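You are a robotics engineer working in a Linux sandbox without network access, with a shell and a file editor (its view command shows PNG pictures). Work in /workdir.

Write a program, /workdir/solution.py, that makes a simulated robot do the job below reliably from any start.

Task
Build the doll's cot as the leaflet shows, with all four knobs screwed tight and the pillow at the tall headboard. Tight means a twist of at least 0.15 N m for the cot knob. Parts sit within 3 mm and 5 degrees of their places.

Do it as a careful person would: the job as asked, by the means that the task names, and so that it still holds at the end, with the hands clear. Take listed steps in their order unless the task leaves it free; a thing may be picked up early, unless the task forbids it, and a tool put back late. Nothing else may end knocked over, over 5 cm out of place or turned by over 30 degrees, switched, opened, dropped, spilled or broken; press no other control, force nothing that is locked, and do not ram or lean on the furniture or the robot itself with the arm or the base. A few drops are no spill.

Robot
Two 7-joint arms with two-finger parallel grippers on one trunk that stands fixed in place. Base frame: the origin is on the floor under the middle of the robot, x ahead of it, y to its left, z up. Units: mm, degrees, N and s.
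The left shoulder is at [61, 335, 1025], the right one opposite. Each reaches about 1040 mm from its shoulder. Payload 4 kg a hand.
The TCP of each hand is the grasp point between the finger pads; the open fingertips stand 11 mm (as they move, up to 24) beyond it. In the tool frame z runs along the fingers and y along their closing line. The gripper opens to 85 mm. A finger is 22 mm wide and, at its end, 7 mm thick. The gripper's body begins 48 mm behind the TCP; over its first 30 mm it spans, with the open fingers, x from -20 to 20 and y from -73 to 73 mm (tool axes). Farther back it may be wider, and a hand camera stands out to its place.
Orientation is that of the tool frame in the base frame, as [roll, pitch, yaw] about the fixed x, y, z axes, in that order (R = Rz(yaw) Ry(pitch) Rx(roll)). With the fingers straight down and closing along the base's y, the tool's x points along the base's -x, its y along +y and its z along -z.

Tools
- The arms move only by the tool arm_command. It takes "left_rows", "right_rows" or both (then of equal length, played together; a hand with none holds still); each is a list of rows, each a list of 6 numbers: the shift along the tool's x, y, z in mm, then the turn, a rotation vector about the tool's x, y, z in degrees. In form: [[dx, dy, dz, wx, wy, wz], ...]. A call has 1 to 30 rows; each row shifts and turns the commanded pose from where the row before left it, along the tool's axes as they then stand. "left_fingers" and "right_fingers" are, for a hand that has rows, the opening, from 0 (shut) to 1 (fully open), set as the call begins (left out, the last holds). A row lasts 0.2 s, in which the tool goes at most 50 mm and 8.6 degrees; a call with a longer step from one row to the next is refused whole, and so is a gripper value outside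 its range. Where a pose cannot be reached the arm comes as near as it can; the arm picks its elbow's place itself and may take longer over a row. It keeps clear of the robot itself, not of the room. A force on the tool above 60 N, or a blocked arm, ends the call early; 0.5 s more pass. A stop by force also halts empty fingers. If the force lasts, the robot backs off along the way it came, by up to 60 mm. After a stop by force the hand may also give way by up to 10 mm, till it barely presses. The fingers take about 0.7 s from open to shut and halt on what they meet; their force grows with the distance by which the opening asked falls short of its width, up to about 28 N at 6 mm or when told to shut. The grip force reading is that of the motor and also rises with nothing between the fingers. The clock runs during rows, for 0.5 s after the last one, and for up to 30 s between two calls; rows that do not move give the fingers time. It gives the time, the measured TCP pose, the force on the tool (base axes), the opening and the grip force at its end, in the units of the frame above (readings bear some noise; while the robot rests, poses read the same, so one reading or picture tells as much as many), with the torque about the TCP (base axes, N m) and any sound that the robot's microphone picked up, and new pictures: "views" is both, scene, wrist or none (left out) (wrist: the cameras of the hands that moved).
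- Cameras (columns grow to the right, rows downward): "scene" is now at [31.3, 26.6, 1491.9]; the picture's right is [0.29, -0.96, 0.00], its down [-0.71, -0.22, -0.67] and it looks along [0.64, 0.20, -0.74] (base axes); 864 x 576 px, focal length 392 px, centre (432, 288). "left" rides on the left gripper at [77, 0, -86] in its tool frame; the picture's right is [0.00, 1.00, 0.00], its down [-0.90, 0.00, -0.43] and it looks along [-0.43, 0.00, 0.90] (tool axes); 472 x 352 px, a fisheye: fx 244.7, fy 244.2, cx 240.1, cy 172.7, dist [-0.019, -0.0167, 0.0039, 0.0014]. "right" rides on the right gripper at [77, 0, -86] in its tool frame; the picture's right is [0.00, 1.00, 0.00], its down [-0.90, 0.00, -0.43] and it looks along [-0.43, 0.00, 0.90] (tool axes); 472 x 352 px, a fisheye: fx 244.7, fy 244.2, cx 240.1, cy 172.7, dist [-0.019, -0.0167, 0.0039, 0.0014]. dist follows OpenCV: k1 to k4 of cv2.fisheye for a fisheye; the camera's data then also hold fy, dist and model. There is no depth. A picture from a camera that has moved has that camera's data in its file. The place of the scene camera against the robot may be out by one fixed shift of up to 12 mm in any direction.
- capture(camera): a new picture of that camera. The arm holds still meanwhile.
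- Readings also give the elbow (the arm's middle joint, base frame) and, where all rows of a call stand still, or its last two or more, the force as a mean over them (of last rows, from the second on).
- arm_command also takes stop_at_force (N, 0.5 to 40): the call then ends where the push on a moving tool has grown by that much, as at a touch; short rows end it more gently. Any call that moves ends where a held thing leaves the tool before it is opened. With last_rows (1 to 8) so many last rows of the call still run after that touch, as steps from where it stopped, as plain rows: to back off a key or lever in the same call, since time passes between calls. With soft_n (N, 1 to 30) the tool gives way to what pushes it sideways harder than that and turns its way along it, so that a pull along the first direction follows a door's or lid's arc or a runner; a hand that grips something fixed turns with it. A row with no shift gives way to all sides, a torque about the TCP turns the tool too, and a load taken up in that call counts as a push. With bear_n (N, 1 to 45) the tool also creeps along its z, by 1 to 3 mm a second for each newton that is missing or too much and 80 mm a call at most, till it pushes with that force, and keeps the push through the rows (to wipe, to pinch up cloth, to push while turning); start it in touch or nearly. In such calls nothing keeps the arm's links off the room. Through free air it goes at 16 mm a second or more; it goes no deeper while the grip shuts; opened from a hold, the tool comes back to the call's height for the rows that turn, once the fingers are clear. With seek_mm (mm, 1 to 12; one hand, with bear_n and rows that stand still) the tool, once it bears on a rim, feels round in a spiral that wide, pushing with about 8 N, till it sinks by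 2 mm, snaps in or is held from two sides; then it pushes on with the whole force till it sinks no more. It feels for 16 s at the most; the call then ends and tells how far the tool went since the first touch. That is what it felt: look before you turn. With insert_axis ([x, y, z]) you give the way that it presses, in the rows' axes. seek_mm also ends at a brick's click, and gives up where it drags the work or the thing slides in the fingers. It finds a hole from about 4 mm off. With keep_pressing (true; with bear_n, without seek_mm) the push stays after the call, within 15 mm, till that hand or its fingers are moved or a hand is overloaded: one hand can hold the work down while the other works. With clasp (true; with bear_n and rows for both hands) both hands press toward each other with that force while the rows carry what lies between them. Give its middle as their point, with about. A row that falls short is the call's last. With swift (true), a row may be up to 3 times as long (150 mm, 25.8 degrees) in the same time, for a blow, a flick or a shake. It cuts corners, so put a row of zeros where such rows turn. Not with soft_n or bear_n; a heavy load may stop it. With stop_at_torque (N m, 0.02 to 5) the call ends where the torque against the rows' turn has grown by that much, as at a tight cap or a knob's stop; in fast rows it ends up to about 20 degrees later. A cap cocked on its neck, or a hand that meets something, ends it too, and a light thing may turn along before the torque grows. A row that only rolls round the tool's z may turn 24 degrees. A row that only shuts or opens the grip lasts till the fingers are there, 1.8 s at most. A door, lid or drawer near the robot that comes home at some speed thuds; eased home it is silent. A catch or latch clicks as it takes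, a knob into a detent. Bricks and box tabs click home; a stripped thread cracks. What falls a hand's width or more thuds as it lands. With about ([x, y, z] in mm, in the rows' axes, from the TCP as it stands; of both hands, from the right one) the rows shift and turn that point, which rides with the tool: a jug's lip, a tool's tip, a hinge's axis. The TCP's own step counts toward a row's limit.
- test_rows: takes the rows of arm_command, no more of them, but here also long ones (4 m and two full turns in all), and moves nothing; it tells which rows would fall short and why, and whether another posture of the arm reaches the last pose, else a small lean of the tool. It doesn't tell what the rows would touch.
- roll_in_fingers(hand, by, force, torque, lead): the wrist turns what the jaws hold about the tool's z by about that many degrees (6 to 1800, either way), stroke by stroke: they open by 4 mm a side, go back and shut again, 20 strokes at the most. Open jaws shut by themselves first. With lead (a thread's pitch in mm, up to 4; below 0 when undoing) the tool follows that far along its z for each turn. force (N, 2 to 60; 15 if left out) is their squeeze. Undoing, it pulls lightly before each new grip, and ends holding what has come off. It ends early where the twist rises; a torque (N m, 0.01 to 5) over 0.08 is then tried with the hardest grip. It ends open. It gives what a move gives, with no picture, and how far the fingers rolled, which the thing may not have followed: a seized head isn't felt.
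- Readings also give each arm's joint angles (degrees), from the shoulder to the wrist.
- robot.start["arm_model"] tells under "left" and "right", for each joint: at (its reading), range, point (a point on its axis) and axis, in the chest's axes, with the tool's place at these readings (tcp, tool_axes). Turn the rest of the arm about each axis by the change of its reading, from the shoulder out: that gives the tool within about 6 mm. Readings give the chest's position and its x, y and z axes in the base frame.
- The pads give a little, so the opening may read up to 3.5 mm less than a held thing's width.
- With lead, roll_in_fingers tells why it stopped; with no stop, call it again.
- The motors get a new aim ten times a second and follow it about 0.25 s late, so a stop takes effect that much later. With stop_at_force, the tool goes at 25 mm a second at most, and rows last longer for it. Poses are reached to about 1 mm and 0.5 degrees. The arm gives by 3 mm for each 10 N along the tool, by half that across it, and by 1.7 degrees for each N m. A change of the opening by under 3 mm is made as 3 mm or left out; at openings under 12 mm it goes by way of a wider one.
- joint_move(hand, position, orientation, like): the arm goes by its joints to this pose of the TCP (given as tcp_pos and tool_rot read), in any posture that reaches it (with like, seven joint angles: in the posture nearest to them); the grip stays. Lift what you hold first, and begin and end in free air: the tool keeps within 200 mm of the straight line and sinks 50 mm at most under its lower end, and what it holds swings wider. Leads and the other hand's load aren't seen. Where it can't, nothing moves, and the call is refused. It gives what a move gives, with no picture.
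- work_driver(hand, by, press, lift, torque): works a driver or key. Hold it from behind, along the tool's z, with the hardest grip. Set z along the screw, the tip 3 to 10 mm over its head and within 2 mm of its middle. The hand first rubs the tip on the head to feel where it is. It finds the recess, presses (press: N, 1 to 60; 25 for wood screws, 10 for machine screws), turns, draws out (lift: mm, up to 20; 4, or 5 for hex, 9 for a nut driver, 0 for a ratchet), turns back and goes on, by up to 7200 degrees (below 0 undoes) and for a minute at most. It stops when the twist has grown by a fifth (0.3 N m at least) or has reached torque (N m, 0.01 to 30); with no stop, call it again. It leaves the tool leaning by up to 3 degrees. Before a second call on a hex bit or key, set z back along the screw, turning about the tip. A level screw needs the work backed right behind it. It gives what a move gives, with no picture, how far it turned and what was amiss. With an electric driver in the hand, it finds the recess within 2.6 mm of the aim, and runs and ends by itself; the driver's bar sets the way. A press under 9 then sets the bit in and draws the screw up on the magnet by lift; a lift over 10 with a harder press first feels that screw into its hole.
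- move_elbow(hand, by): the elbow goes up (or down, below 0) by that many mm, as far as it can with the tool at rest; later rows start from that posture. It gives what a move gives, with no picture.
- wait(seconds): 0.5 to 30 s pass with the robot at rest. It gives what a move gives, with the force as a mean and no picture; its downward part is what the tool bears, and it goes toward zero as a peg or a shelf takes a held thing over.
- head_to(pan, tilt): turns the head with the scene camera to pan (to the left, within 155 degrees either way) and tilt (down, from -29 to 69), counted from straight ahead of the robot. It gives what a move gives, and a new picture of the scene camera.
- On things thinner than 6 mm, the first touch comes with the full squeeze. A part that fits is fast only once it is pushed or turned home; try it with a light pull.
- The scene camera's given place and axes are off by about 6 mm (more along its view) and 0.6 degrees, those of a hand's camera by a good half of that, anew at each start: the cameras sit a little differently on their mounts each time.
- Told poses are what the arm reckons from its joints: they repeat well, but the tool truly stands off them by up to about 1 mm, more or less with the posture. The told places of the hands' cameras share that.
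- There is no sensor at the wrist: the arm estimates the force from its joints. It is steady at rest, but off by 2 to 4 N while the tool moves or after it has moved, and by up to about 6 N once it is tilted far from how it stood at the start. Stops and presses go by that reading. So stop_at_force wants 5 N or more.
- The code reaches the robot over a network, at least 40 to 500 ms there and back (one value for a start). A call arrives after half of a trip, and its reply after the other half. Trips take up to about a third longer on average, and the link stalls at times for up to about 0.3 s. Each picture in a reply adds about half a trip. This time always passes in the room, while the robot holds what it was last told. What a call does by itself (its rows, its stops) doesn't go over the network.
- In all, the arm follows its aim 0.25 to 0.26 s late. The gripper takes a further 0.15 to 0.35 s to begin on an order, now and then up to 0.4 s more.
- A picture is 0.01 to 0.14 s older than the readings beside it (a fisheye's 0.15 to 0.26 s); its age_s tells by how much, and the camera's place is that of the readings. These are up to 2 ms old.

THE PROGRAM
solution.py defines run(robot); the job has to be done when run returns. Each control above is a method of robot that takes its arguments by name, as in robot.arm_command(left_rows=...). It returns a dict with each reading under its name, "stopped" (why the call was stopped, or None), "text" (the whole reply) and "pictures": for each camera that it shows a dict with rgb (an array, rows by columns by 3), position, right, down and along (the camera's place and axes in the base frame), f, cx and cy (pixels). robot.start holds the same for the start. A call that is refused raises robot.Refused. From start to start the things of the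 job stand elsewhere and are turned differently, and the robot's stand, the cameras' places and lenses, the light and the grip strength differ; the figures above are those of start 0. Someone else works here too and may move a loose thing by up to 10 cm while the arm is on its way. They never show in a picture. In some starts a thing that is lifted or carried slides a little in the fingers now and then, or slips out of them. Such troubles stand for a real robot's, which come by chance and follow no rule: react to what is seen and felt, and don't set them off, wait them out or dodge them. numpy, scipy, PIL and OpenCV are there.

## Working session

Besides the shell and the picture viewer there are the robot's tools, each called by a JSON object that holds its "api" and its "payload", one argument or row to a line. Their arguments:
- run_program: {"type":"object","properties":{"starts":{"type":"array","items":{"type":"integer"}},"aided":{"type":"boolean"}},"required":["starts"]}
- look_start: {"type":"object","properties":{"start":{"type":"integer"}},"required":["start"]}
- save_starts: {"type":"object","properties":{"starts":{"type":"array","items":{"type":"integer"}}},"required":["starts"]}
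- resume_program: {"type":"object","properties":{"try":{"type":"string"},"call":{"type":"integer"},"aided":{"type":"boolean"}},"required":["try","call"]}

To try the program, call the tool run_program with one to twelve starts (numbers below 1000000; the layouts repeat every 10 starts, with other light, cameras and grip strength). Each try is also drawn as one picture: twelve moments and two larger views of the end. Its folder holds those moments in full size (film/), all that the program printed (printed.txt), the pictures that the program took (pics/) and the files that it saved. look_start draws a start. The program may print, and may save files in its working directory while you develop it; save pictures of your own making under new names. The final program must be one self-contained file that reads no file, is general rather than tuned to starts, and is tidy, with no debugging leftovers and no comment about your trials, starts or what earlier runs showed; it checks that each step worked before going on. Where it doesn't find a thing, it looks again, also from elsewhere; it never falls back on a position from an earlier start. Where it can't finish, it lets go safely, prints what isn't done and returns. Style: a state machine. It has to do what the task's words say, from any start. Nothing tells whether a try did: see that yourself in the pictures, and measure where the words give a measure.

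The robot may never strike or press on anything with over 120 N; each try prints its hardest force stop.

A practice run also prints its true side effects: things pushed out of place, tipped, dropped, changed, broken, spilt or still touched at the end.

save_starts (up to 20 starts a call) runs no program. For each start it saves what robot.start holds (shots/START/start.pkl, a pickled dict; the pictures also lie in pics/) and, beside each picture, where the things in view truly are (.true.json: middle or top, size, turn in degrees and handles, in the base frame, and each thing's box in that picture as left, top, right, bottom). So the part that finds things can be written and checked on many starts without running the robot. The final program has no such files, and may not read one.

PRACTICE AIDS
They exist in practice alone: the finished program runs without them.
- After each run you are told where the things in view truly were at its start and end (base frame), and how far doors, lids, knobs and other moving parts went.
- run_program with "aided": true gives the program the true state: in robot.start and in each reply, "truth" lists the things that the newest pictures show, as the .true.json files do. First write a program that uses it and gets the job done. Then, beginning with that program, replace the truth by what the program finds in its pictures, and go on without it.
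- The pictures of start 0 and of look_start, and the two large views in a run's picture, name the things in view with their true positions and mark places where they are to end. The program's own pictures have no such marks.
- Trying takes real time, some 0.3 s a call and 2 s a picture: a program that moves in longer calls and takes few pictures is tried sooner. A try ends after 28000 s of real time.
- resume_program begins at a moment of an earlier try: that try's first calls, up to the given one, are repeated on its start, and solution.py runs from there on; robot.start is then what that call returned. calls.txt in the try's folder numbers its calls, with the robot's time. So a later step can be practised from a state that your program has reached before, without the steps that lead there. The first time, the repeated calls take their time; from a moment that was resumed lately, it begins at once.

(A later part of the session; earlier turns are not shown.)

```bash
cd /workdir && cat src/30_arm.py src/40_job.py
```

```text
# ---------------------------------------------------------------- moving

STILL = [[0.0] * 6]
MOUNT = aimed((77, 0, -86), (-0.43, 0, 0.9028), (0, 1, 0))   # the hand's camera, in the tool's frame
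SIGHT = np.array([-sin(10), 0.0, cos(10)])   # the middle of what the fingers leave free of its picture
TIP = 23.5                              # shut fingertips, beyond the TCP
UPPER_ARM, FOREARM, HAND = 420.8, 314.4, 309.3
MIRROR = np.diag([1.0, -1.0, 1.0, 1.0])


class Link:
    """The robot, with its newest readings."""

    def __init__(self, robot):
        self.robot, self.readings = robot, robot.start

    def call(self, name, **arguments):
        try:
            reply = getattr(self.robot, name)(**arguments)
        except self.robot.Refused as why:
            raise Trouble(f"{name} was refused: {why}")
        if "t" in reply:
            self.readings = reply
        return reply


class Arm:
    def __init__(self, link, side):
        self.link, self.side = link, side
        self.sign = 1 if side == "left" else -1
        self.shoulder = np.array([60.0, 330.0 * self.sign, 1025.0])
        self.mount = MOUNT
        self.load = self.held = None   # the part in the fingers, and its pose in the tool's frame
        self.width = 0.0               # the opening that it was gripped with

    def read(self, name):
        return self.link.readings[f"{self.side}_{name}"]

    @property
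    def pose(self):
        return frame(self.read("tcp_pos"), Rotation.from_euler("xyz", self.read("tool_rot"), degrees=True).as_matrix())

    @property
    def opening(self):
        return self.read("opening")

    def stretch(self, T):
        return norm(place(T, [0, 0, -HAND]) - self.shoulder)

    def joints(self, T):
        """The joint angles for this pose with the elbow up."""
        wrist = place(T, [0, 0, -HAND]) - self.shoulder
        if self.sign < 0:
            T, wrist = MIRROR @ T @ MIRROR, wrist * [1, -1, 1]
        way, span = unit(wrist), np.clip(norm(wrist), 240, 734)
        near = (UPPER_ARM ** 2 - FOREARM ** 2 + span ** 2) / (2 * span)
        upper = way * near + unit(UP - way * way[2]) * np.sqrt(UPPER_ARM ** 2 - near ** 2)
        fore = unit(way * span - upper)
        hinge, bend = unit(np.cross(UP, way)), np.cross(fore, T[:3, 2])
        return [-heading(way), angle(UP, upper), 0.0, angle(upper, fore),
                heading([bend @ hinge, bend @ np.cross(fore, hinge)]), angle(fore, T[:3, 2]),
                heading([-bend @ T[:3, 1], -bend @ T[:3, 0]])]

    def reaches(self, T, span=695):
        joints = self.joints(T)
        return self.stretch(T) < span and 12 < joints[5] < 108 and abs(joints[6]) < 165

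    def rows(self, rows, fingers=None, **options):
        """Plays the rows; gives why they were stopped, if they were."""
        if fingers is not None:
            options[f"{self.side}_fingers"] = float(np.clip(fingers / 85, 0, 1))
        for i in range(0, len(rows), 30):
            options[f"{self.side}_rows"] = np.array(rows[i:i + 30], float).tolist()
            stopped = self.link.call("arm_command", **options)["stopped"]
            if stopped:
                return stopped

    def path(self, A, B, step=48.0):
        """Rows along the straight line from A to B; the hand rolls the way that its last joint allows."""
        swing = unit(np.cross(A[:3, 2], B[:3, 2])) * angle(A[:3, 2], B[:3, 2])
        roll = untwist(inv(turn(*swing) @ A) @ B)[5]

        def poses(n):
            return [frame(at(A) + k * (at(B) - at(A)), (turn(*swing * k) @ A @ turn(z=roll * k))[:3, :3])
                    for k in np.linspace(0, 1, n + 1)]

        if abs(roll) > 30:
            last = np.unwrap([self.read("joint angles")[6]] + [self.joints(T)[6] for T in poses(12)], period=360)[-1]
            if abs(last) > 185:
                roll -= 360 * np.sign(last) * self.sign
        line = poses(int(max(norm(at(B) - at(A)) / step, np.hypot(norm(swing), roll) / 8.4)) + 1)
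        return [untwist(inv(a) @ b) for a, b in zip(line, line[1:])]

    def move(self, *poses, fingers=None, step=48.0, rest=0):
        """Through free air, by way of these poses."""
        rows, last = [], self.pose
        for T in poses:
            rows += self.path(last, T, step) + STILL
            last = T
        stopped = self.rows(rows[:-1] + STILL * rest, fingers)
        if stopped:
            raise Trouble(f"the {self.side} hand was stopped: {stopped}")
        if norm(at(self.pose) - at(last)) > 20:
            raise Trouble(f"the {self.side} hand did not get there")

    def settle(self, T, within=0.4):
        """Comes to T as exactly as the joints' friction lets it."""
        for _ in range(5):
            miss = untwist(inv(self.pose) @ T)
            if norm(miss[:3]) < within and norm(miss[3:]) < 0.7 * within:
                break
            self.move(T if norm(miss[:3]) > 2 else self.pose @ twist(0.65 * miss), rest=1)

    def slide(self, way, step=48.0, **options):
        """Shifts the commanded pose by way, given in the base frame."""
        n = int(norm(np.asarray(way, float)) / step) + 1
        return self.rows([np.r_[np.asarray(way) @ self.pose[:3, :3] / n, 0, 0, 0]] * n, **options)

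    def feel(self, way, force=8, step=4.0):
        """Goes that way till it touches; tells whether it did."""
        goal = at(self.pose) + way
        if self.slide(way, step, stop_at_force=force):
            return True
        short = (goal - at(self.pose)) @ unit(way)
        if short > 2.5:
            self.slide(-short * unit(way))
        return short > 2.5

    def shake(self):
        """Bears lightly on the load and takes it round in shrinking circles, which leads it onto its pegs."""
        k = np.linspace(0, 1, 31)
        r = np.interp(k, (0, 0.04, 0.3, 0.97, 1), (0, 4.5, 4.5, 1.8, 0))
        self.rows(np.diff([r * cos(1440 * k), r * sin(1440 * k), np.minimum(2, 8 * k), 0 * k, 0 * k, 0.13 * r * sin(2000 * k)]).T)

    def roll(self, by, fingers=None, push=0.0, step=20.0):
        """Rolls about the fingers' axis, once they have come to their opening."""
        n = int(np.ceil(abs(by) / step))
        stopped = self.rows(STILL * (0 if fingers is None else 4) + [[0, 0, push / n, 0, 0, by / n]] * n, fingers)
        if stopped:
            raise Trouble(f"the {self.side} hand was stopped: {stopped}")

    def grip(self, width):
        self.rows(STILL, width)

    def hold(self, part, held):
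        self.load, self.held, self.width = part, held, self.opening

    def let_go(self, width):
        self.load = self.held = None
        self.grip(width)

    def carried(self, T):
        return self.load.placed(T @ self.held) if self.load else []

    def holds(self, width, slack=2.5):
        return abs(self.opening - width) < slack and self.read("grasp_force") > 10

    def swing(self, T):
        """By the joints to T, with the elbow up again."""
        self.link.call("joint_move", hand=self.side, position=at(T).tolist(), like=[float(j) for j in self.joints(T)],
                       orientation=Rotation.from_matrix(T[:3, :3]).as_euler("xyz", degrees=True).tolist())

    def viewpoint(self, target, distance, yaw=0.0, least=0):
        """The most upright pose in reach from which the camera sees the target from that distance."""
        out = unit((np.asarray(target, float) - self.shoulder) * [1, 1, 0])
        for lean in range(least, 65, 5):
            T = aimed((0, 0, 0), out * sin(lean) - UP * cos(lean), (cos(yaw), sin(yaw), 0))
            T[:3, 3] = target - place(T, at(MOUNT) + distance * SIGHT)
            if self.stretch(T) < 680:
                break
        return T

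    def view(self):
        reply = self.link.call("arm_command", views="wrist", **{f"{self.side}_rows": STILL})
        return View(reply["pictures"][self.side], self.pose @ self.mount)


def room(T, opening, points):
    """How far the hand at T stays from these points."""
    tip = TIP - 13 * (opening / 85) ** 2.5
    boxes = np.array([[-11, 11, opening / 2 + 11, tip - 38, tip], [-20, 20, opening / 2 + 30, tip - 55, tip - 30],
                      [-20, 20, 73, -90, tip - 55], [-60, 60, 60, -300, -78], [0, 110, 50, -140, -65]])
    x, y, z = place(inv(T), points).T[:, :, None]
    outside = [np.maximum(boxes[:, 0] - x, x - boxes[:, 1]), np.abs(y) - boxes[:, 2],
               np.maximum(boxes[:, 3] - z, z - boxes[:, 4])]
    return norm(np.maximum(np.stack(outside, -1), 0)).min(initial=99.0)


# ---------------------------------------------------------------- finding and handling things

BENCH_LOW, BENCH_HIGH = (490, -230), (940, 680)   # where the kit is looked for
OVERVIEWS = ((730, 390, 520, 0), (730, 10, 520, 0),   # points of the table, and from how far and what side it is seen
             (720, 130, 400, -35), (680, -80, 400, 35), (720, 290, 400, 35), (720, 540, 400, -35))
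WIDTHS = {RAIL: 16.0, KNOB: 24.0, PILLOW: 44.0, FOOTBOARD: 16.0, HEADBOARD: 16.0}   # where they are gripped
CLEAR = 172.0   # nothing of the kit stands higher than this over the table
SPARE = 18.0   # the fingers open by this much more


class Bench:
    """The two arms and what is known of the things on the table."""

    def __init__(self, robot):
        self.link = Link(robot)
        self.left, self.right = Arm(self.link, "left"), Arm(self.link, "right")
        self.table = 740.0
        self.loose = {RAIL: [], KNOB: [], PILLOW: [], FOOTBOARD: [], HEADBOARD: []}
        self.rack = self.cot = None
        self.racked = list(RACK_HOLES)
        self.blocked = []   # poses that a hand could not get to
        self.boards, self.spindles, self.rails, self.knobs = [], [], [], []

    def other(self, arm):
        return self.right if arm is self.left else self.left

    def level(self, part):
        return self.table + part.height

    # ------------------------------------------------------------ getting about

    def home(self, arm):
        T = down((440, 470 if arm is self.left else -330, 1080))
        if norm(at(arm.pose) - at(T)) > 10:
            if arm.pose[2, 3] < self.table + 240:
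                arm.move(self.raised(arm, shift(z=self.table + 250 - arm.pose[2, 3]) @ arm.pose))
            arm.swing(T)

    def raised(self, arm, T):
        """T lifted till the fingers and their load are over all that stands on the table, and drawn into reach."""
        low = min([T[2, 3] - TIP] + [solid.edges[:, 0, 2].min() for solid in arm.carried(T)])
        T = shift(z=max(0.0, self.table + CLEAR - low)) @ T
        while arm.stretch(T) > 715:
            T = shift(*3 * unit((arm.shoulder - at(T)) * [1, 1, 0])) @ T
        return T

    def travel(self, arm, T, fingers=None):
        """To T, over the top of all that stands on the table."""
        here = arm.pose
        if apart(here, T) < 12 and norm(untwist(inv(here) @ T)[3:]) < 10:
            arm.move(T, fingers=fingers)
        elif fingers is None or abs(fingers - arm.opening) < 3:
            arm.move(self.raised(arm, here), self.raised(arm, T), T)
        else:
            arm.move(self.raised(arm, here))
            arm.move(self.raised(arm, T), T, fingers=fingers)

    def built(self):
        """The cot as far as it is built."""
        solids, taken = list(BASE.solids), list(self.spindles)
        holes = [(x, y, RAIL_TOP) for y in self.rails for x in SPINDLE_X]
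        for board in self.boards:
            solids += board.placed(board.seat)
            taken += [(board.end * POST_X, y) for y in (-ROW_Y, ROW_Y)]
        for x, y in self.spindles:
            solids += SPINDLE.placed(shift(x, y))
        for y in self.rails:
            solids += RAIL.placed(shift(0, y, RAIL_TOP - RAIL.height))
        for x, y in self.knobs:
            solids += KNOB.placed(shift(x, y, RAIL_TOP + BALL_UP))
        cot = Part("cot", "white", solids, PLATE_TOP, holes + [hole for hole in BASE.holes if tuple(hole[:2]) not in taken])
        cot.plan = BASE.plan
        return cot

    def scene(self, but=None):
        """The solids of all that is known to be on the table or in a hand, but for the thing at that pose or in that hand."""
        things = [(part, T) for part, poses in self.loose.items() for T in poses]
        things += [(arm.load, arm.pose @ arm.held) for arm in (self.left, self.right) if arm.load and arm is not but]
        if self.rack is not None:
            things += [(RACK, self.rack)] + [(SPINDLE, self.rack @ shift(*hole)) for hole in self.racked]
        if self.cot is not None:
            things.append((self.built(), self.cot))
        return [solid for part, T in things if T is not but for solid in part.placed(T)]

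    # ------------------------------------------------------------ looking

    def spot(self, views, part, low=BENCH_LOW, high=BENCH_HIGH, count=1):
        """Up to count poses of this kind of part, the surest first."""
        found = []
        for view in views:
            for score, T in view.search(part, low, high, self.level(part), count + 1):
                if score > 0.45:
                    T, support = fit([view], part, T)
                    if support > 0.45:
                        found.append((score * min(support, 1), T))
        poses = []
        for _, T in sorted(found, key=lambda f: -f[0]):
            if all(np.abs(place(inv(P), at(T))[:2] / np.abs(part.plan[0]).max(0)).max() > 1.4 for P in poses):
                poses.append(T)
        return poses[:count]

    def look(self, arm, target, distance, yaw=0.0, lean=0, fingers=None):
        self.travel(arm, arm.viewpoint(np.r_[target[:2], self.table], distance, yaw, lean), fingers=fingers)
        return arm.view()

    def seek(self, views, part, count):
        """Poses of so many parts of this kind in the views, to which it adds others till they are found."""
        while len(views) < 2 or len(poses := self.spot(views, part, count=count)) < count:
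            if len(views) == len(OVERVIEWS):
                raise Trouble(f"a {part.name} is not found")
            x, y, distance, yaw = OVERVIEWS[len(views)]
            arm = self.left if y > 200 else self.right
            self.home(self.other(arm))
            views.append(self.look(arm, (x, y), distance, yaw, 25, 85))
        return poses

    def find(self, arm, part, near):
        """Looks for the part round where it was last seen, from one side after another."""
        known = self.scene(but=near)
        for yaw, reach in ((0, 130), (-70, 130), (70, 200), (0, 350)):
            view = self.look(arm, at(near), 280 + reach, yaw)
            for T in self.spot([view], part, at(near)[:2] - reach, at(near)[:2] + reach, 4):
                if first_hit(known, view.eye, at(T)[None])[0] > 1:
                    return like(T, near, part.period)
        raise Trouble(f"the {part.name} is not found")

    def find_cot(self, arm):
        cot, around = self.built(), self.scene(but=self.cot)
        for yaw in (0, -70, 70):
            view = self.look(arm, at(self.cot), 420, yaw)
            rough = view.search(MATTRESS, at(self.cot)[:2] - 140, at(self.cot)[:2] + 140, self.level(MATTRESS))[0][1]
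            guesses = [like(rough, self.cot, 180) @ shift(x, y, -MATTRESS_TOP) for x in (-24, -12, 0, 12, 24) for y in (-9, 0, 9)]
            T, support = max((fit([view], cot, T, around=around) for T in guesses + [self.cot]), key=lambda f: f[1])
            if support > 0.55:
                self.cot = T
                return
        raise Trouble("the cot is not found")

    def check_cot(self, arm, view):
        """Measures the cot anew; tells whether it still stood where it was thought to."""
        T, support = fit([view], self.built(), self.cot, around=self.scene(but=self.cot))
        if support < 0.5 or apart(T, self.cot) > 9:
            self.find_cot(arm)
            return False
        moved, self.cot = untwist(inv(self.cot) @ T), T
        return norm(moved[:2]) < 4 and abs(moved[5]) < 1.5

    def hover(self, arm, goal, fingers=None):
        """Brings the hand to a pose given in the cot's frame, and measures the cot from there."""
        for _ in range(4):
            self.travel(arm, self.cot @ goal, fingers)
            view = arm.view()
            if self.check_cot(arm, view):
                return view
        raise Trouble("the cot does not stay where it was seen")

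    def in_hand(self, arm, view, free, **options):
        """Measures anew how the load sits in the hand; tells whether it was seen."""
        pose, support = fit([view], arm.load, arm.pose @ arm.held, free, self.scene(but=arm), **options)
        self.note(arm.load.name, 'in hand', untwist(inv(arm.pose @ arm.held) @ pose), round(support, 2))
        if support > 0.4:
            arm.held = inv(arm.pose) @ pose
        return support > 0.4

    def free_spot(self, view, part, wish):
        """The pose nearest to wish where the part would lie on bare table, with room for the fingers round it."""
        half = int((norm(part.plan[0]).max() + 26) / CELL) + 2
        gap = cv2.distanceTransform(1 - drawn(part, yaw_of(wish), half), cv2.DIST_L2, 3) * CELL
        low = at(wish)[:2] - 150 - half * CELL
        bare = view.plan(view.masks["table"] & view.masks["clear"], low, at(wish)[:2] + 150 + half * CELL, self.table)
        for margin in (26, 18):
            spots = low + CELL * (half + np.argwhere(cv2.matchTemplate(1 - bare, np.float32(gap <= margin), cv2.TM_CCORR) < 4))
            for x, y in spots[np.argsort(norm(spots - at(wish)[:2]))][::5]:
                if self.left.stretch(down((x, y, self.table + 30))) < 690:
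                    return flat(x, y, self.level(part), yaw_of(wish))
        raise Trouble(f"there is no free place for the {part.name}")

    # ------------------------------------------------------------ taking and putting down

    def best_grasp(self, arm, part, pose, grasps, least=-99.0):
        """Of (cost, tool pose in the part's frame), the one in reach that suits best and has at least that much room."""
        points, best = np.vstack([solid.edges[:, 0] for solid in self.scene(but=pose)]), None
        points = points[norm(points - at(pose)) < 250]
        for cost, G in grasps:
            T = pose @ G
            if arm.reaches(T, 705) and arm.reaches(T @ shift(z=-60), 715):
                gap = min(12, *(room(T @ shift(z=-back), WIDTHS[part] + SPARE, points) for back in (0, 30)))
                gap -= 10 * sum(norm(untwist(inv(B) @ T)) < 35 for B in self.blocked)
                cost += -6 * gap + 0.3 * max(0, arm.stretch(T) - 670) + abs(arm.joints(T)[6]) / 30
                if gap >= least and (best is None or cost < best[0]):
                    best = cost, G

    def take(self, arm, part, index, grasps):
        """Takes a loose part off the table, after a last look from close by."""
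        poses, width, opening = self.loose[part], WIDTHS[part], WIDTHS[part] + SPARE
        self.home(self.other(arm))
        for _ in range(4):
            G = self.best_grasp(arm, part, poses[index], grasps)
            if G is None:
                raise Trouble(f"the {part.name} is out of the {arm.side} hand's reach")
            self.travel(arm, poses[index] @ G @ shift(z=-55), fingers=opening)
            T, support = fit([arm.view()], part, poses[index], around=self.scene(but=poses[index]))
            if support < 0.55 or apart(T, poses[index]) > 9:
                poses[index] = self.find(arm, part, poses[index])
                continue
            poses[index] = T
            break
        else:
            raise Trouble(f"the {part.name} does not stay where it was seen")
        goal = T @ G
        arm.move(goal @ shift(z=-28))
        arm.settle(goal @ shift(z=-28), 0.6)
        if arm.feel(at(goal) - at(arm.pose), 9) and norm(at(goal) - at(arm.pose)) > 2.5:
            self.blocked.append(goal)
            arm.move(goal @ shift(z=-55))
            raise Trouble(f"the fingers met something over the {part.name}")
        arm.settle(goal, 0.7)
        arm.grip(0)
        if not arm.holds(width, 3 + width / 10):
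            arm.grip(opening)
            arm.move(goal @ shift(z=-55))
            raise Trouble(f"the {part.name} is not between the fingers")
        poses.pop(index)
        arm.hold(part, inv(arm.pose) @ T)
        arm.held[1, 3] = inv(G)[1, 3]
        arm.move(shift(z=30) @ arm.pose, step=20)

    def put_down(self, arm, pose):
        part, goal = arm.load, pose @ inv(arm.held)
        self.travel(arm, shift(z=12) @ goal)
        arm.feel(at(goal) - at(arm.pose) - 0.5 * UP, 7, 2.0)
        arm.let_go(arm.opening + 16)
        arm.move(goal @ shift(z=-50))
        self.loose[part].append(pose)
```

```bash
cd /workdir && sed -n 1,290p src/50_states.py
```

```text
# ---------------------------------------------------------------- the job

LEAN = 18.0   # the hand that sets a board leans by this in the board's plane, for reach
SEARCH = ((0, 0), (0, 0), (1.5, 0), (-1.5, 0), (0, 1.5), (0, -1.5))   # where a part that will not go in is tried
HEEL = 58.0   # from the hand's middle to that of the pillow that it pushes
STROKE = 60.0   # the fingers turn a knob by this much at a time, which keeps them off the headboard
WATCH = shift(10, -10, 60 + TIP) @ turn(y=12) @ down((0, 0, 0), -90)   # from where the left hand sees the headboard's feet


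def crown_grasp(board, depth):
    """The hand astride the board's crown, in the board's frame."""
    s = board.end
    return aimed((-3 * s, board.top - depth, 0), (s * sin(LEAN), -cos(LEAN), 0), (s, 0, 0))


def leg_grasps():
    """The fingers on either side of a lying board's leg, just short of the panel and of the table."""
    grasps = []
    for lean in (25, 15, 35, 5, 45):
        corner = 10.2 + max(0.0, 22 * sin(lean) - 10.5) * cos(lean) / sin(lean)
        way = np.array([0, sin(lean), -cos(lean)])
        for x in (-ROW_Y, ROW_Y):
            tip = np.array([x, corner - 11 * cos(lean), -6.5 + 11 * sin(lean)])
            grasps.append((abs(lean - 23), aimed(tip - TIP * way, way, (0, 1, 0))))
    return grasps


def top_grasps(tip, yaws, leans=(0,)):
    """The hand from above with its fingertips at that height in the part's frame."""
    return [(abs(lean), flat(0, 0, tip + 11 * abs(sin(lean)), yaw) @ turn(y=-lean) @ down((0, 0, TIP)))
            for yaw in yaws for lean in leans]


RAIL_GRASPS = [(cost + abs(x) / 3, shift(x) @ G) for cost, G in top_grasps(-5, (0, 180), (0, 20, -20)) for x in (0, -45, 45)]
GRASPS = {RAIL: RAIL_GRASPS, KNOB: top_grasps(-10, range(0, 360, 15), (0, 15, -15, -28)),
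          PILLOW: top_grasps(-7, (0, 180), (0, 15, -15)), FOOTBOARD: leg_grasps(), HEADBOARD: leg_grasps()}


class Job(Bench):
    """The state machine. Each state is a method; it names the next one, or leaves that to choose."""

    def __init__(self, robot):
        super().__init__(robot)
        self.state = "survey"
        self.troubles = Counter()
        self.unpressed = None   # a board that stands in its holes and is still to be pressed home
        self.stud = None        # where a knob stands that is still to be screwed down
        self.parking = None     # where the load is to be put down, if it is only carried to another place
        self.laid = False

    def step(self):
        self.state = getattr(self, self.state)() or "choose"

    def run(self):
        while self.state != "end":
            try:
                self.step()
            except Trouble as trouble:
                self.note('TROUBLE', self.state, trouble)
                stage = tuple(self.undone())
                self.troubles[stage] += 1
                self.state = "recover" if self.troubles[stage] < 5 else "give_up"

    def undone(self):
        counts = (("boards", 2 - len(self.boards)), ("spindles", 8 - len(self.spindles)), ("rails", 2 - len(self.rails)),
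                  ("knobs", 4 - len(self.knobs)), ("pillow", 1 - self.laid))
        return [f"{name} ({count})" for name, count in counts if count]

    def choose(self):
        """The next thing to do, in the leaflet's order."""
        load = self.left.load or self.right.load
        if self.rack is None:
            return "survey"
        if self.unpressed:
            return "press_board"
        if load and self.parking is not None:
            return "park"
        if not self.boards and not load and (self.in_the_way(RAIL, 50) or self.in_the_way(KNOB, 25)):
            return "clear_way"
        if self.boards and not self.rails and not load and self.off_site():
            return "bring_near"
        if len(self.boards) < 2:
            return "set_board" if self.taker.load else "hand_over" if load else "fetch_board"
        if len(self.spindles) < 8:
            return "set_spindle" if load else "fetch_spindle"
        if len(self.rails) < 2:
            return "set_rail" if load else "fetch_rail"
        if len(self.knobs) < 4:
            return "screw" if self.stud else "set_knob" if load else "fetch_knob"
        if not self.laid:
            return "lay_pillow" if load else "nudge" if self.in_cot(self.loose[PILLOW][0]) else "fetch_pillow"
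        return "finish"

    def recover(self):
        """Notes what has left the fingers, gets the hands clear and measures the cot anew."""
        for arm in (self.left, self.right):
            arm.rows(STILL * 4)
            if arm.load and not arm.holds(arm.width, 3):
                T = arm.pose @ arm.held
                self.note('LOST', arm.load.name, at(T))
                if arm.load is SPINDLE:
                    arm.load = None
                    return "give_up"
                self.loose[arm.load].insert(0, flat(*at(T)[:2], self.level(arm.load), yaw_of(T)))
                arm.load = None
            if not arm.load:
                arm.grip(min(arm.opening + 14, 85))
                if arm.pose[2, 3] < self.table + 240:
                    arm.move(arm.pose @ shift(z=-50))
        for arm in (self.left, self.right):
            if not arm.load:
                self.home(arm)
        if not self.left.load and not self.right.load:
            self.parking = None
            if self.rack is not None:
                self.find_cot(self.left)

    def give_up(self):
        """Sets down what is held as far from the other things as it can, and gets the hands clear."""
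        for arm in (self.right, self.left):
            with suppress(Trouble):
                if arm.load:
                    points = np.vstack([solid.edges[:, 0] for solid in self.scene(but=arm)])
                    spots = along((590, -60, self.table), (590, 640 if arm is self.left else 100, self.table), 20)
                    spot = max(spots, key=lambda p: norm((points - p)[:, :2]).min())
                    way = spot - place(arm.pose, at(arm.held))
                    self.travel(arm, self.raised(arm, shift(*way) @ arm.pose))
                    arm.feel(-220 * UP, 7)
            with suppress(Trouble):
                arm.let_go(arm.opening + 20)
                arm.move(arm.pose @ shift(z=-50))
            with suppress(Trouble):
                self.home(arm)
        return "end"

    def finish(self):
        for arm in (self.left, self.right):
            self.home(arm)
        return "end"

    # ------------------------------------------------------------ before the first step

    def survey(self):
        self.cot = self.seek([], BASE, 1)[0]
        heights = self.calibrate(self.right, ((300, 0, 0), (300, 60, 0), (300, -50, 0)))
        heights += self.calibrate(self.left, ((300, 0, 10), (270, 80, 0), (270, -80, 0)))
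        self.table = np.median(heights) - PLATE_TOP
        self.cot = flat(*at(self.cot)[:2], self.level(BASE), 135 + wrap(yaw_of(self.cot) - 135, 180))
        views = []
        for part, count in ((RAIL, 2), (KNOB, 4), (PILLOW, 1), (FOOTBOARD, 1), (HEADBOARD, 1)):
            self.loose[part] = self.seek(views, part, count)
        self.rack = self.seek(views, RACK, 1)[0]
        self.note(self.table, {p.name: [(*at(T)[:2].round().tolist(), round(yaw_of(T))) for T in v] for p, v in self.loose.items()}, at(self.rack), at(self.cot), yaw_of(self.cot))

    def calibrate(self, arm, stands):
        """Finds how the camera truly sits: its place by the open pads, its tilt by the level base."""
        self.home(self.other(arm))
        shots = [(self.look(arm, at(self.cot), *stand, fingers=85), arm.pose) for stand in stands]
        for _ in range(3):
            for view, _ in shots:
                view.pose = arm.mount
            pads, support = fit([view for view, _ in shots], PADS, np.eye(4), (0, 1, 2, 5))
            mount, bases = inv(pads) @ arm.mount, []
            for view, tool in shots:
                view.pose = tool @ mount
                T, share = fit([view], BASE, self.cot, range(6), reaches=(12, 6, 3, 2, 2))
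                if share > 0.7 and angle(T[:3, 2], UP) < 2.5:
                    bases.append((T, np.degrees(np.cross(T[:3, 2], UP)) @ view.pose[:3, :3]))
            if support < 0.5 or len(bases) < 2:
                raise Trouble(f"the {arm.side} camera could not be set")
            arm.mount = mount @ turn(*np.mean([tilt for _, tilt in bases], axis=0))
        self.note(arm.side, untwist(inv(MOUNT) @ arm.mount), [T[2, 3].round(1) for T, _ in bases])
        self.cot = flat(*at(bases[-1][0]), yaw_of(bases[-1][0]))
        return [T[2, 3] for T, _ in bases]

    def site(self):
        """Where the cot is built: the left hand reaches all of it upright, and the rack is clear of it."""
        return flat(615, min(265.0, self.rack[1, 3] - 240), self.level(BASE), 90)

    def drag_path(self):
        """Poses of the base on its way to the site: toward the robot first, so that it has room to turn."""
        site, swing = self.site(), wrap(90 - yaw_of(self.cot))
        middle = at(site) + [np.clip(self.cot[0, 3] - site[0, 3], 0, abs(swing)), 0, 0]
        return ([flat(*p, yaw_of(self.cot)) for p in along(at(self.cot), middle, 8)]
                + [flat(*middle, a[0]) for a in along([yaw_of(self.cot)], [yaw_of(self.cot) + swing], 2.5)]
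                + [flat(*p, 90) for p in along(middle, at(site), 8)] + [site])

    def in_the_way(self, part, margin):
        shape = np.c_[part.plan[0], np.zeros(len(part.plan[0]))] if part is not RAIL else part.holes
        path = self.drag_path()
        return [i for i, T in enumerate(self.loose[part])
                if min(norm(np.maximum(np.abs(place(inv(B) @ T, shape)[:, :2]) - [134, 78], 0)).min() for B in path) < margin]

    def off_site(self):
        miss = untwist(inv(self.site()) @ self.cot)
        slack = 1 if len(self.boards) < 2 else 3
        return norm(miss[:2]) > 14 * slack or abs(miss[5]) > 5 * slack

    def clear_way(self):
        """Picks up what lies where the cot is to be built."""
        part, blocking = next((part, blocking) for part, margin in ((RAIL, 50), (KNOB, 25))
                              for blocking in [self.in_the_way(part, margin)] if blocking)
        self.ferry(part, blocking[0])

    def ferry(self, part, index):
        """Picks up a part that is to lie elsewhere, with a hand that reaches both places."""
        arm = self.right if part is not RAIL and self.best_grasp(self.right, part, self.loose[part][index], GRASPS[part]) is not None else self.left
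        wish = flat(self.rack[0, 3] - 70, self.rack[1, 3] + 235, 0, 90) if part is RAIL else flat(560, 10, 0)
        self.home(self.other(arm))
        self.parking = self.free_spot(self.look(arm, at(wish) + [30, 0, 0], 380, 0, 15, 85), part, wish)
        self.take(arm, part, index, GRASPS[part])

    def park(self):
        arm = self.left if self.left.load else self.right
        options = [self.parking @ turn(z=a) for a in np.arange(0, 360, max(arm.load.period, 15))]
        self.put_down(arm, min(options, key=lambda T: abs(arm.joints(T @ inv(arm.held))[6]) / 3 + arm.stretch(T @ inv(arm.held))))
        self.parking = None

    # ------------------------------------------------------------ step 2: the boards

    @property
    def board(self):
        return HEADBOARD if self.boards else FOOTBOARD

    @property
    def taker(self):
        return self.right if self.boards else self.left

    def fetch_board(self):
        self.take(self.other(self.taker), self.board, 0, GRASPS[self.board])

    def hand_over(self):
        """The hand that has lifted the board by a leg gives it to the other, which takes it by the crown."""
        board, taker, giver = self.board, self.taker, self.other(self.taker)
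        rise = 53 - angle(giver.held[:3, 2], -UP) / 2
        s = taker.sign
        station = aimed((640, -10 - 50 * s, self.table + 130), (0, -s * sin(rise), cos(rise)), (s, 0, 0))
        self.travel(giver, station @ inv(giver.held))
        if not self.in_hand(giver, giver.view(), (1, 2, 3), reaches=(14, 8, 5, 3, 2, 2), cue="light"):
            raise Trouble(f"the {board.name} is not seen in the hand")
        pose, G = giver.pose @ giver.held, crown_grasp(board, 22)
        taker.move(pose @ G @ shift(z=-130), pose @ G @ shift(z=-55), fingers=40)
        taker.settle(pose @ G @ shift(z=-55), 0.8)
        if taker.feel(at(pose @ G) - at(taker.pose), 9):
            raise Trouble(f"the {taker.side} hand met the {board.name}")
        taker.grip(0)
        if not taker.holds(8):
            raise Trouble(f"the {taker.side} hand has not got the {board.name}")
        taker.hold(board, inv(G))
        giver.let_go(36)
        stand = aimed((0, 0, 0), (0, s * cos(68), -sin(68)), (0, s, 0))
        stand = shift(*place(pose, [0, 45, 0]) - 220 * stand[:3, 2]) @ stand @ turn(y=6) @ shift(*-at(MOUNT))
        giver.move(giver.pose @ shift(z=-60), stand)
        if not self.in_hand(taker, giver.view(), (0, 1, 5), reaches=(12, 8, 5, 3, 2, 2)):
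            raise Trouble(f"the {board.name} is not seen in the hand")
        self.home(giver)
        taker.move(shift(z=70) @ taker.pose)

    def plug(self, arm, seat, rest, clear, slack, free, watcher=None):
        """Sets the load into its seat on the cot.

        It first stands the load at rest beside the seat, which tells how far it reaches from the fingers now, and
        looks at it there. Then it comes down from clear over the seat, and has to get within slack of it.
        """
        name = arm.load.name
        for miss in SEARCH:
            self.hover(arm, shift(z=20) @ rest @ inv(arm.held))
            goal = self.cot @ rest @ inv(arm.held)
            arm.settle(shift(z=18) @ goal, 1.0)
            if not arm.feel(-35 * UP, 7, 2.0):
                raise Trouble(f"the {name} is not in the hand")
            self.note(name, 'slid', round(arm.pose[2, 3] - goal[2, 3], 1))
            arm.held = inv(arm.pose) @ shift(z=goal[2, 3] - arm.pose[2, 3]) @ arm.pose @ arm.held
            view = self.hover(watcher, WATCH, fingers=0) if watcher else arm.view()
            self.in_hand(arm, view, free)
            if watcher:
                watcher.move(self.raised(watcher, self.cot @ shift(60) @ WATCH))
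            elif not self.check_cot(arm, view):
                continue
            goal = self.cot @ shift(*miss) @ seat @ inv(arm.held)
            arm.move(shift(z=goal[2, 3] + clear - arm.pose[2, 3]) @ arm.pose, shift(z=clear) @ goal)
            arm.settle(shift(z=clear) @ goal)
            for force in (8, 9, 10, 12, 14) if arm.load is RAIL else (8,):
                if force > 8:
                    arm.shake()
                arm.feel((goal[2, 3] - 8 - arm.pose[2, 3]) * UP, force, 1.5)
                high = arm.pose[2, 3] - goal[2, 3]
                self.note('high', (at(arm.pose) - at(goal)).round(1), arm.read('force'))
```

```bash
cd /workdir && sed -n 290,540p src/50_states.py; cat dev/tail.py; cat build.sh; cat dev/e5.py; cat dev/v.py
```

```text
                self.note('high', (at(arm.pose) - at(goal)).round(1), arm.read('force'))
                if high < -3:
                    raise Trouble(f"the {name} has met nothing")
                if high < slack:
                    return
            arm.move(shift(z=clear) @ arm.pose, step=10)
        raise Trouble(f"the {name} does not go into its place")

    def set_board(self):
        board, arm = self.board, self.taker
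        watcher = self.left if board is HEADBOARD else None
        self.plug(arm, board.seat, shift(0, -8, DOWEL) @ board.seat, DOWEL + 3, 5, (0, 2, 4) if watcher else (0,), watcher)
        arm.let_go(30)
        self.boards.append(board)
        self.unpressed = board
        arm.move(arm.pose @ shift(z=-60))

    def press_board(self):
        board = self.unpressed
        arm, s = self.left if board is FOOTBOARD else self.right, board.end
        lean = next((a for a in range(0, 40, 5) if arm.reaches(self.cot @ board.seat @ aimed(
            (0, board.top + 40, 0), (s * sin(a), -cos(a), 0), (0, 0, 1)), 690)), 35)
        way = np.array([s * sin(lean), -cos(lean), 0])
        tips = [board.seat @ aimed([0, board.top + 7 * sin(lean), 0] - TIP * way, way, (0, 0, side)) for side in (1, -1)]
        goal = min(tips, key=lambda T: abs(arm.joints(self.cot @ T)[6]))
        self.home(self.other(arm))
        self.hover(arm, shift(z=25) @ goal, fingers=0)
        goal = self.cot @ goal
        arm.move(shift(z=14) @ goal)
        arm.feel(-25 * UP, 8, 3.0)
        for force in (22, 38):
            arm.feel(-40 * UP, force, 2.5)
            high = arm.pose[2, 3] - goal[2, 3]
            self.note('press', force, at(arm.pose) - at(goal), arm.read('force'))
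            if high < 1.5:
                break
        arm.move(shift(z=40) @ goal)
        if not -4 < high < 1.5:
            raise Trouble(f"the {board.name} is not home")
        self.unpressed = None

    def bring_near(self):
        """Slides the base to the site by its footboard."""
        arm, grasp = self.left, FOOTBOARD.seat @ crown_grasp(FOOTBOARD, 32)
        self.home(self.right)
        self.hover(arm, grasp @ shift(z=-65), fingers=30)
        arm.move(self.cot @ grasp @ shift(z=-60))
        if arm.feel(at(self.cot @ grasp) - at(arm.pose), 9):
            raise Trouble("the hand met the footboard")
        arm.grip(0)
        if not arm.holds(8):
            raise Trouble("the footboard is not between the fingers")
        path = [arm.pose] + [B @ inv(self.cot) @ arm.pose for B in self.drag_path()]
        arm.rows([untwist(inv(a) @ b) for a, b in zip(path, path[1:])])
        self.cot, self.unpressed = self.site(), FOOTBOARD
        arm.grip(30)
        arm.move(arm.pose @ shift(z=-70))
        self.find_cot(arm)

    # ------------------------------------------------------------ step 3: the spindles

    def fetch_spindle(self):
        arm = self.left
        self.home(self.right)
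        grasp = down((0, 0, 82), 0 if self.rack[1, 0] > 0 else 180)
        hole = self.racked[0]
        self.travel(arm, self.rack @ shift(*hole) @ shift(z=45) @ grasp, fingers=26)
        T, support = fit([arm.view()], RACK, self.rack, around=self.scene(but=self.rack))
        if support < 0.4 or apart(T, self.rack) > 9:
            self.rack = self.find(arm, RACK, self.rack)
            raise Trouble("the rack is not where it was seen")
        self.rack = T
        goal = self.rack @ shift(*hole) @ grasp
        arm.settle(shift(z=40) @ goal, 0.6)
        if arm.feel(at(goal) - at(arm.pose), 9):
            raise Trouble("the fingers met a spindle")
        arm.settle(goal, 0.6)
        arm.grip(0)
        if not arm.holds(11.7):
            raise Trouble("no spindle is between the fingers")
        self.racked.pop(0)
        arm.hold(SPINDLE, inv(grasp) @ turn(z=yaw_of(grasp)))
        arm.move(shift(z=25) @ arm.pose, step=15)

    def set_spindle(self):
        arm = self.left
        hole = next((x, y) for y in (-ROW_Y, ROW_Y) for x in SPINDLE_X if (x, y) not in self.spindles)
        self.plug(arm, shift(*hole), shift(*hole) @ shift(-14, 0, PIN), PIN + 3, 3, (0, 1))
        arm.let_go(26)
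        self.spindles.append(hole)
        arm.move(shift(z=50) @ arm.pose)

    # ------------------------------------------------------------ step 4: the rails

    def fetch_rail(self):
        self.fetch(RAIL, 0, top_grasps(-5, (0, 180)))

    def set_rail(self):
        arm = self.left
        row = next(y for y in (-ROW_Y, ROW_Y) if y not in self.rails)
        seat = flat(0, row, RAIL_TOP - RAIL.height, yaw_of(arm.held))
        self.plug(arm, seat, shift(7, 0, STUD_TOP - POST_TOP) @ seat, STUD_TOP - POST_TOP + 3, 1.5, (0, 1, 5))
        arm.let_go(32)
        self.rails.append(row)
        arm.move(shift(z=50) @ arm.pose)

    # ------------------------------------------------------------ step 5: the knobs

    def fetch(self, part, index, grasps):
        """Takes the part with the left hand, or first brings it to where that hand has reach and room."""
        if self.best_grasp(self.left, part, self.loose[part][index], grasps, 3) is None:
            self.ferry(part, index)
        else:
            self.take(self.left, part, index, grasps)

    def fetch_knob(self):
        self.fetch(KNOB, np.argmin([self.left.stretch(down(at(T))) for T in self.loose[KNOB]]), top_grasps(-11, range(0, 360, 15)))

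    def set_knob(self):
        arm = self.left
        x, y = next((x, y) for x in (POST_X, -POST_X) for y in (ROW_Y, -ROW_Y) if (x, y) not in self.knobs)
        arm.held = shift(*at(arm.held)) @ turn(x=180)
        seat = flat(x, y, RAIL_TOP + BALL_UP + THREAD, -90)
        self.plug(arm, seat, shift(-28 * np.sign(x), 0, -THREAD) @ seat, 6, 1.2, (0,))
        arm.roll(STROKE / 2, push=1.0)
        arm.let_go(35)
        self.stud = x, y
        for stroke in range(int((THREAD / PITCH - 1) * 360 / STROKE)):
            if stroke % 6 == 0:
                self.link.call("move_elbow", hand=arm.side, by=200)
                arm.move(self.cot @ self.astride(self.stud) @ turn(z=STROKE))
            arm.roll(-STROKE, fingers=35)
            arm.roll(STROKE, fingers=0)
            if not arm.holds(24):
                self.loose[KNOB].insert(0, flat(*at(arm.pose)[:2], self.level(KNOB)))
                self.stud = None
                raise Trouble("the knob is not on its stud")
        arm.grip(35)

    def astride(self, stud):
        """The hand round the knob on that stud at the beginning of a stroke, in the cot's frame."""
        return shift(*stud, RAIL_TOP + BALL_UP - 6) @ down((0, 0, TIP), STROKE / 2 - 90)

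    def screw(self):
        """Turns the knob stroke by stroke till it resists, then on with the hardest grip, till it resists for good."""
        arm = self.left
        self.hover(arm, shift(z=30) @ self.astride(self.stud), fingers=35)
        start = self.cot @ self.astride(self.stud)
        arm.settle(shift(z=30) @ start, 0.6)
        if arm.feel(at(start) - at(arm.pose), 9):
            raise Trouble("the fingers met the knob")
        forced = False
        for stroke in range(int(1.5 * THREAD / PITCH * 360 / STROKE)):
            if stroke % 6 == 0:
                self.link.call("move_elbow", hand=arm.side, by=200)
            arm.move(start)
            reply = self.link.call("roll_in_fingers", hand=arm.side, by=STROKE, force=15, torque=0.2, lead=PITCH)
            resists = reply["stopped"]
            if resists:
                self.note('roll', stroke, reply["stopped"], reply["fingers rolled"])
            if resists and forced:
                break
            forced = bool(resists)
            if resists:
                arm.move(start)
                arm.grip(0)
                arm.roll(0.7 * STROKE, step=5)
                self.note('hard', arm.read('torque')[2], arm.read('grasp_force'))
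                arm.grip(35)
        else:
            raise Trouble("the knob does not get tight")
        top = shift(z=6 + BALL) @ start
        arm.move(shift(z=14) @ top)
        arm.grip(0)
        arm.feel(-22 * UP, 6, 2.0)
        high = arm.pose[2, 3] - top[2, 3]
        self.note('knob high', round(high, 1))
        arm.move(shift(z=25) @ top)
        if abs(high) > 2.5:
            raise Trouble("the knob is not down on the rail")
        self.knobs.append(self.stud)
        self.stud = None

    # ------------------------------------------------------------ step 6: the pillow

    def in_cot(self, pose):
        return (np.abs(place(inv(self.cot), at(pose))[:2]) < [POST_X, ROW_Y]).all()

    def fetch_pillow(self):
        self.fetch(PILLOW, 0, top_grasps(-7, (0, 180), (7,)))

    def lay_pillow(self):
        """Lays the pillow on the mattress, as near to the headboard as the hand has room."""
        arm = self.left
        seat = flat(-28, 0, MATTRESS_TOP + PILLOW.height, yaw_of(arm.held) - 90)
        self.hover(arm, shift(z=125) @ seat @ inv(arm.held))
        goal = self.cot @ seat @ inv(arm.held)
        arm.move(shift(z=100) @ goal)
        arm.settle(shift(z=100) @ goal, 0.7)
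        arm.feel(-80 * UP, 9)
        arm.settle(shift(z=20) @ goal, 0.5)
        arm.feel(-20.5 * UP, 7, 3.0)
        self.note('pillow', at(arm.pose) - at(goal), arm.opening, arm.read('grasp_force'))
        arm.let_go(56)
        self.loose[PILLOW].append(self.cot @ seat)
        arm.move(shift(z=60) @ arm.pose, shift(z=125) @ arm.pose)

    def nudge(self):
        """Pushes the pillow along the mattress with the back of a finger, in stages, and steers it by that finger."""
        arm, hand = self.left, down((0, 0, MATTRESS_TOP + 2 + TIP), -90)
        heel, pushed = HEEL, None
        for _ in range(8):
            view = self.hover(arm, shift(0, 12, 135) @ hand, fingers=48)
            guess = self.loose[PILLOW][0]
            T, support = fit([view], PILLOW, guess, around=self.scene(but=guess), reaches=(14, 8, 5, 3, 2, 2))
            if support < 0.5:
                raise Trouble("the pillow is not seen on the mattress")
            self.loose[PILLOW][0] = T
            x, y, _ = place(inv(self.cot), at(T))
            askew = wrap(yaw_of(inv(self.cot) @ T) - 90, 180)
            self.note('pillow at', round(x, 1), round(y, 1), round(askew, 1), round(support, 2), pushed and round(pushed - x, 1))
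            heel, left = heel if pushed is None else pushed - x, x - PILLOW_X
            if left < 1.2:
                if np.hypot(left, y) > 3 or abs(askew) > 5:
                    raise Trouble("the pillow is off its place")
                self.laid = True
                return
            length = left if left < 10 else min(left - 6, 25)
            line = self.cot @ flat(x, y, 0, 0 if left < 10 else np.clip(heading((left - 6, y)), -5, 5))
            start = line @ shift(heel + 5) @ hand
            arm.move(shift(z=100) @ start)
            if arm.feel(at(start) - at(arm.pose), 9):
                raise Trouble("the fingers met something in the cot")
            arm.settle(start, 0.6)
            arm.feel(at(line @ shift(heel - length) @ hand) - at(arm.pose), 9, 3.0)
            pushed = place(inv(self.cot), at(arm.pose))[0]
            self.loose[PILLOW][0] = line @ shift(-length) @ inv(line) @ T
            back = line @ shift(6) @ inv(line) @ arm.pose
            arm.move(back, shift(z=135) @ back)
        raise Trouble("the pillow does not get to the headboard")


# ================================================================ dev harness
import pickle, sys, traceback, time
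np.set_printoptions(precision=2, suppress=True, linewidth=200)
LOG, DEV = [], dict(n=0, truth=[])
_call = Link.call
def where_from():
    f, names = sys._getframe(2), []
    while f and len(names) < 7:
        if f.f_code.co_name not in ('rows', 'run', '<listcomp>', '<module>', 'dev_run'): names.append(f.f_code.co_name)
        if f.f_code.co_name == 'run': break
        f = f.f_back
    return '<'.join(names)
def dev_call(self, name, **a):
    DEV['n'] += 1
    r = _call(self, name, **a)
    src = where_from()
    if r.get('truth') is not None and r.get('pictures'): DEV['truth'] = r['truth']
    q = self.readings
    with open('trace.txt', 'a') as f:
        side = a.get('hand') or a.get('camera') or ('left' if 'left_rows' in a else 'right')
        s = side if side != 'scene' else 'left'
        opts = {k: v for k, v in a.items() if not k.endswith('_rows') and k not in ('hand', 'position', 'orientation', 'like', 'camera')}
        extra = {k: v for k, v in r.items() if not k.startswith(('stopped', 'left j', 'right j', 'left_', 'right_', 'chest', 'head', 'text', 'truth', 'pictures')) and k != 't'}
        print(DEV['n'], q['t'], side[0], name[:5], src, opts or '', 'p', q[s + '_tcp_pos'], 'r', q[s + '_tool_rot'], 'F', q[s + '_force'], 'M', q[s + '_torque'], 'op', q[s + '_opening'], q[s + '_grasp_force'],
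              'j', [round(j) for j in q[s + '_joint angles']], r.get('stopped') or '', extra or '', file=f)
        if r.get('pictures') and r.get('truth'):
            print('     truth', ' '.join(f"{t['name'][4:8]}({t['centre'][0]:.0f},{t['centre'][1]:.0f},{t['centre'][2]:.0f})@{t.get('yaw')}/{t.get('tilt')}" for t in r['truth'] if t['name'].startswith('cot')), file=f)
    for cam, pic in (r.get('pictures') or {}).items():
        with open('log.pkl', 'ab') as f:
            pickle.dump((DEV['n'], src, cam, dict(pic), {k: v for k, v in q.items() if k not in ('pictures', 'arm_model')}, r.get('truth')), f)
    return r
Link.call = dev_call
def note(self, *a):
    if (DEV.get('loud') and not ({'slid','in hand'} & {x for x in a if isinstance(x,str)})) or a[0] in ('TROUBLE', 'LOST'): print(f"[{DEV['n']} {self.link.readings['t']}]", *[str(x)[:150] for x in a])
    with open('trace.txt', 'a') as f: print('  ##', *a, file=f)
    if a[0] == 'LOST': self.link.call('capture', camera='scene')
Job.note = note
class P(pickle.Pickler):
    def persistent_id(self, o): return [k for k, v in globals().items() if v is o][0] if isinstance(o, Part) else None
class U(pickle.Unpickler):
    def persistent_load(self, k): return globals()[k]
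_step = Job.step
def dev_step(self):
    if DEV.get('until') and DEV['until'](): snapshot(self); self.state = 'end'; return
    if self.state != 'choose': snapshot(self); self.note('==', self.state)
    return _step(self)
Job.step = dev_step
_fit = fit
def fit(views, part, pose, *a, **k):
    T, s = _fit(views, part, pose, *a, **k)
    with open('trace.txt', 'a') as f: print(f'     fit {part.name} s={s:.2f} at {at(T)} yaw {yaw_of(T):.2f} d {untwist(inv(pose) @ T)}', file=f)
    return T, s
def snapshot(job):
    d = {k: v for k, v in job.__dict__.items() if k not in ('link', 'left', 'right')}
    d['arms'] = [{k: v for k, v in a.__dict__.items() if k != 'link'} for a in (job.left, job.right)]
    with open('states.pkl', 'ab') as f: P(f).dump((DEV['n'], d))
def restore(job, run, call):
    f = open(f'/workdir/runs/{run}/states.pkl', 'rb'); best = None
    while True:
        try: n, d = U(f).load()
        except EOFError: break
        if n <= call or best is None: best = (n, d)
    print('restored state of call', best[0])
    d = best[1]; l, r = d.pop('arms'); job.left.__dict__.update(l); job.right.__dict__.update(r); job.__dict__.update(d)
    DEV['n'] = call
def run(robot):
    job = Job(robot)
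    try:
        dev_run(job)
    except Exception:
        traceback.print_exc(file=sys.stdout)
    snapshot(job); print('END', job.undone())
def resume(job, *runs):
    t, best = job.link.readings['t'], []
    for run in runs:
        for line in open(f'/workdir/runs/{run}/trace.txt'):
            w = line.split()
            if w and w[0].isdigit() and abs(float(w[1]) - t) < 30:
                p = eval(line[line.index(' p [') + 3:line.index(' r [')])
                best.append((norm(np.subtract(p, job.link.readings[('left' if w[2] != 'r' else 'right') + '_tcp_pos'])) + abs(float(w[1]) - t) / 2, run, int(w[0])))
    miss, run, n = min(best)
    restore(job, run, n); job.troubles.clear(); print(run, n, job.state, round(miss, 2))
def until(job, test):
    DEV['until'] = test
    job.run()
#!/bin/bash
# build.sh [experiment-file]: dev build with logging
cd /workdir
cat src/*.py dev/tail.py > solution.py
if [ -n "$1" ]; then cat "$1" >> solution.py; else printf 'def dev_run(job):\n    job.run()\n' >> solution.py; fi
python -m py_compile solution.py && echo built
def ring(arm, r, n, turns, sink=0.0, yaw=0.0, **o):
    k = np.linspace(0, 1, n + 1)
    rr = r * np.interp(k, (0, 0.04, 0.3, 0.97, 1), (0, 1, 1, 0.4, 0))
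    ways = np.diff(np.c_[rr * cos(360*turns * k), rr * sin(360*turns * k), -sink*np.minimum(1,4*k)], axis=0) @ arm.pose[:3, :3]
    y=np.diff(yaw*rr/r*sin(360*turns*k*1.4))
    return arm.rows(np.c_[ways, 0 * ways[:,:2], y], **o)
def star(arm, r, sink):
    pts=[(0,0,0),(0,0,-sink)]
    for a in (0,90,45,135,0,90):
        for s in (1,1,-1,-1): pts.append((s*r*cos(a),s*r*sin(a),-sink))
    pts.append((0,0,-sink))
    ways=np.diff(np.array(pts,float),axis=0) @ arm.pose[:3,:3]
    return arm.rows(np.c_[ways,0*ways])
def make(name, shake):
  def S(self, arm, z):
    H=lambda: float(round(arm.pose[2,3]-z,1)); log=[]
    for f in (8,8,10,12,14):
        arm.feel((z-8-arm.pose[2,3])*UP,f,1.5); log.append(H())
        if H()<1.5 or f==14: break
        shake(arm); log.append((H(),arm.read('force')[2]))
    self.note(name,*log)
  return S
def dev_run(job):
    global SEARCH
    DEV['loud']=1
    resume(job,*[f'024_start{s}' for s in (22,26)])
    arm=job.left
    seat = flat(0, ROW_Y, RAIL_TOP - RAIL.height, yaw_of(arm.held))
    for miss in [(0,0),(0,0.8),(-0.8,0),(1.5,0),(0,-1.5),(-1.2,-1.2)]:
      for S in (make('ring',lambda a: ring(a,4.5,30,4,2.0,0.6)), make('star',lambda a: star(a,4.0,2.0))):
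        Job.coax=S
        SEARCH=(miss,); print('---',miss)
        try:
            job.plug(arm, seat, shift(7, 0, STUD_TOP - POST_TOP) @ seat, STUD_TOP - POST_TOP + 3, 1.5, (0, 1, 5))
            arm.move(shift(z=35)@arm.pose,step=4)
        except Trouble as t: pass
import pickle,glob,sys,json
import numpy as np
np.set_printoptions(precision=2,suppress=True,linewidth=170)
for f in sorted(glob.glob('/workdir/src/*.py')): exec(compile(open(f).read(),f,'exec'))
sys.path.insert(0,'/workdir/dev')
from mont import mont
def overlay(view,items,S=2):
    im=cv2.resize(np.ascontiguousarray(view.rgb[:,:,::-1]),None,fx=S,fy=S,interpolation=cv2.INTER_CUBIC)
    for part,T in items:
        p,w,o=part.outline(place(inv(T),view.eye))
        for pts,c in ((p,(0,0,255)),(part.holes,(0,255,255))):
            if len(pts):
                for u in view.project(place(T,pts)):
                    x,y=np.int32(np.round((u+.5)*S-.5))
                    if 0<=x<im.shape[1] and 0<=y<im.shape[0]: cv2.circle(im,(int(x),int(y)),1,c,-1)
    return im
def classes(view):
    m=view.masks; im=np.full(view.rgb.shape,90,np.uint8)
    for k,c in dict(table=(0,140,0),white=(255,255,255),blue=(255,150,100),pink=(180,80,255),yellow=(0,255,255),brown=(20,70,140)).items(): im[m[k]]=c
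    im[~m['clear']]//=4
    return im
def rundir(run):
    return (glob.glob(f'/workdir/runs/{run}') or glob.glob(f'/workdir/runs/{run}*'))[0]
def load(run):
    f=open(rundir(run)+'/log.pkl','rb'); o={}
    while True:
        try: e=pickle.load(f)
        except EOFError: return o
        o[e[0]]=e
class U(pickle.Unpickler):
    def persistent_load(self,k): return globals()[k]
def state(run,call=10**9):
    f=open(rundir(run)+'/states.pkl','rb'); best=None
    while True:
        try: n,d=U(f).load()
        except EOFError: return best
        if n<=call or best is None: best=d
def tool(e,side=None):
    side=side or e[2]
    return frame(e[4][side+'_tcp_pos'],Rotation.from_euler('xyz',e[4][side+'_tool_rot'],degrees=True).as_matrix())
def getview(L,n,st=None):
    e=L[n]
    return View(e[3],tool(e)@(MOUNT if st is None else st['arms'][e[2]=='right']['mount']))
```

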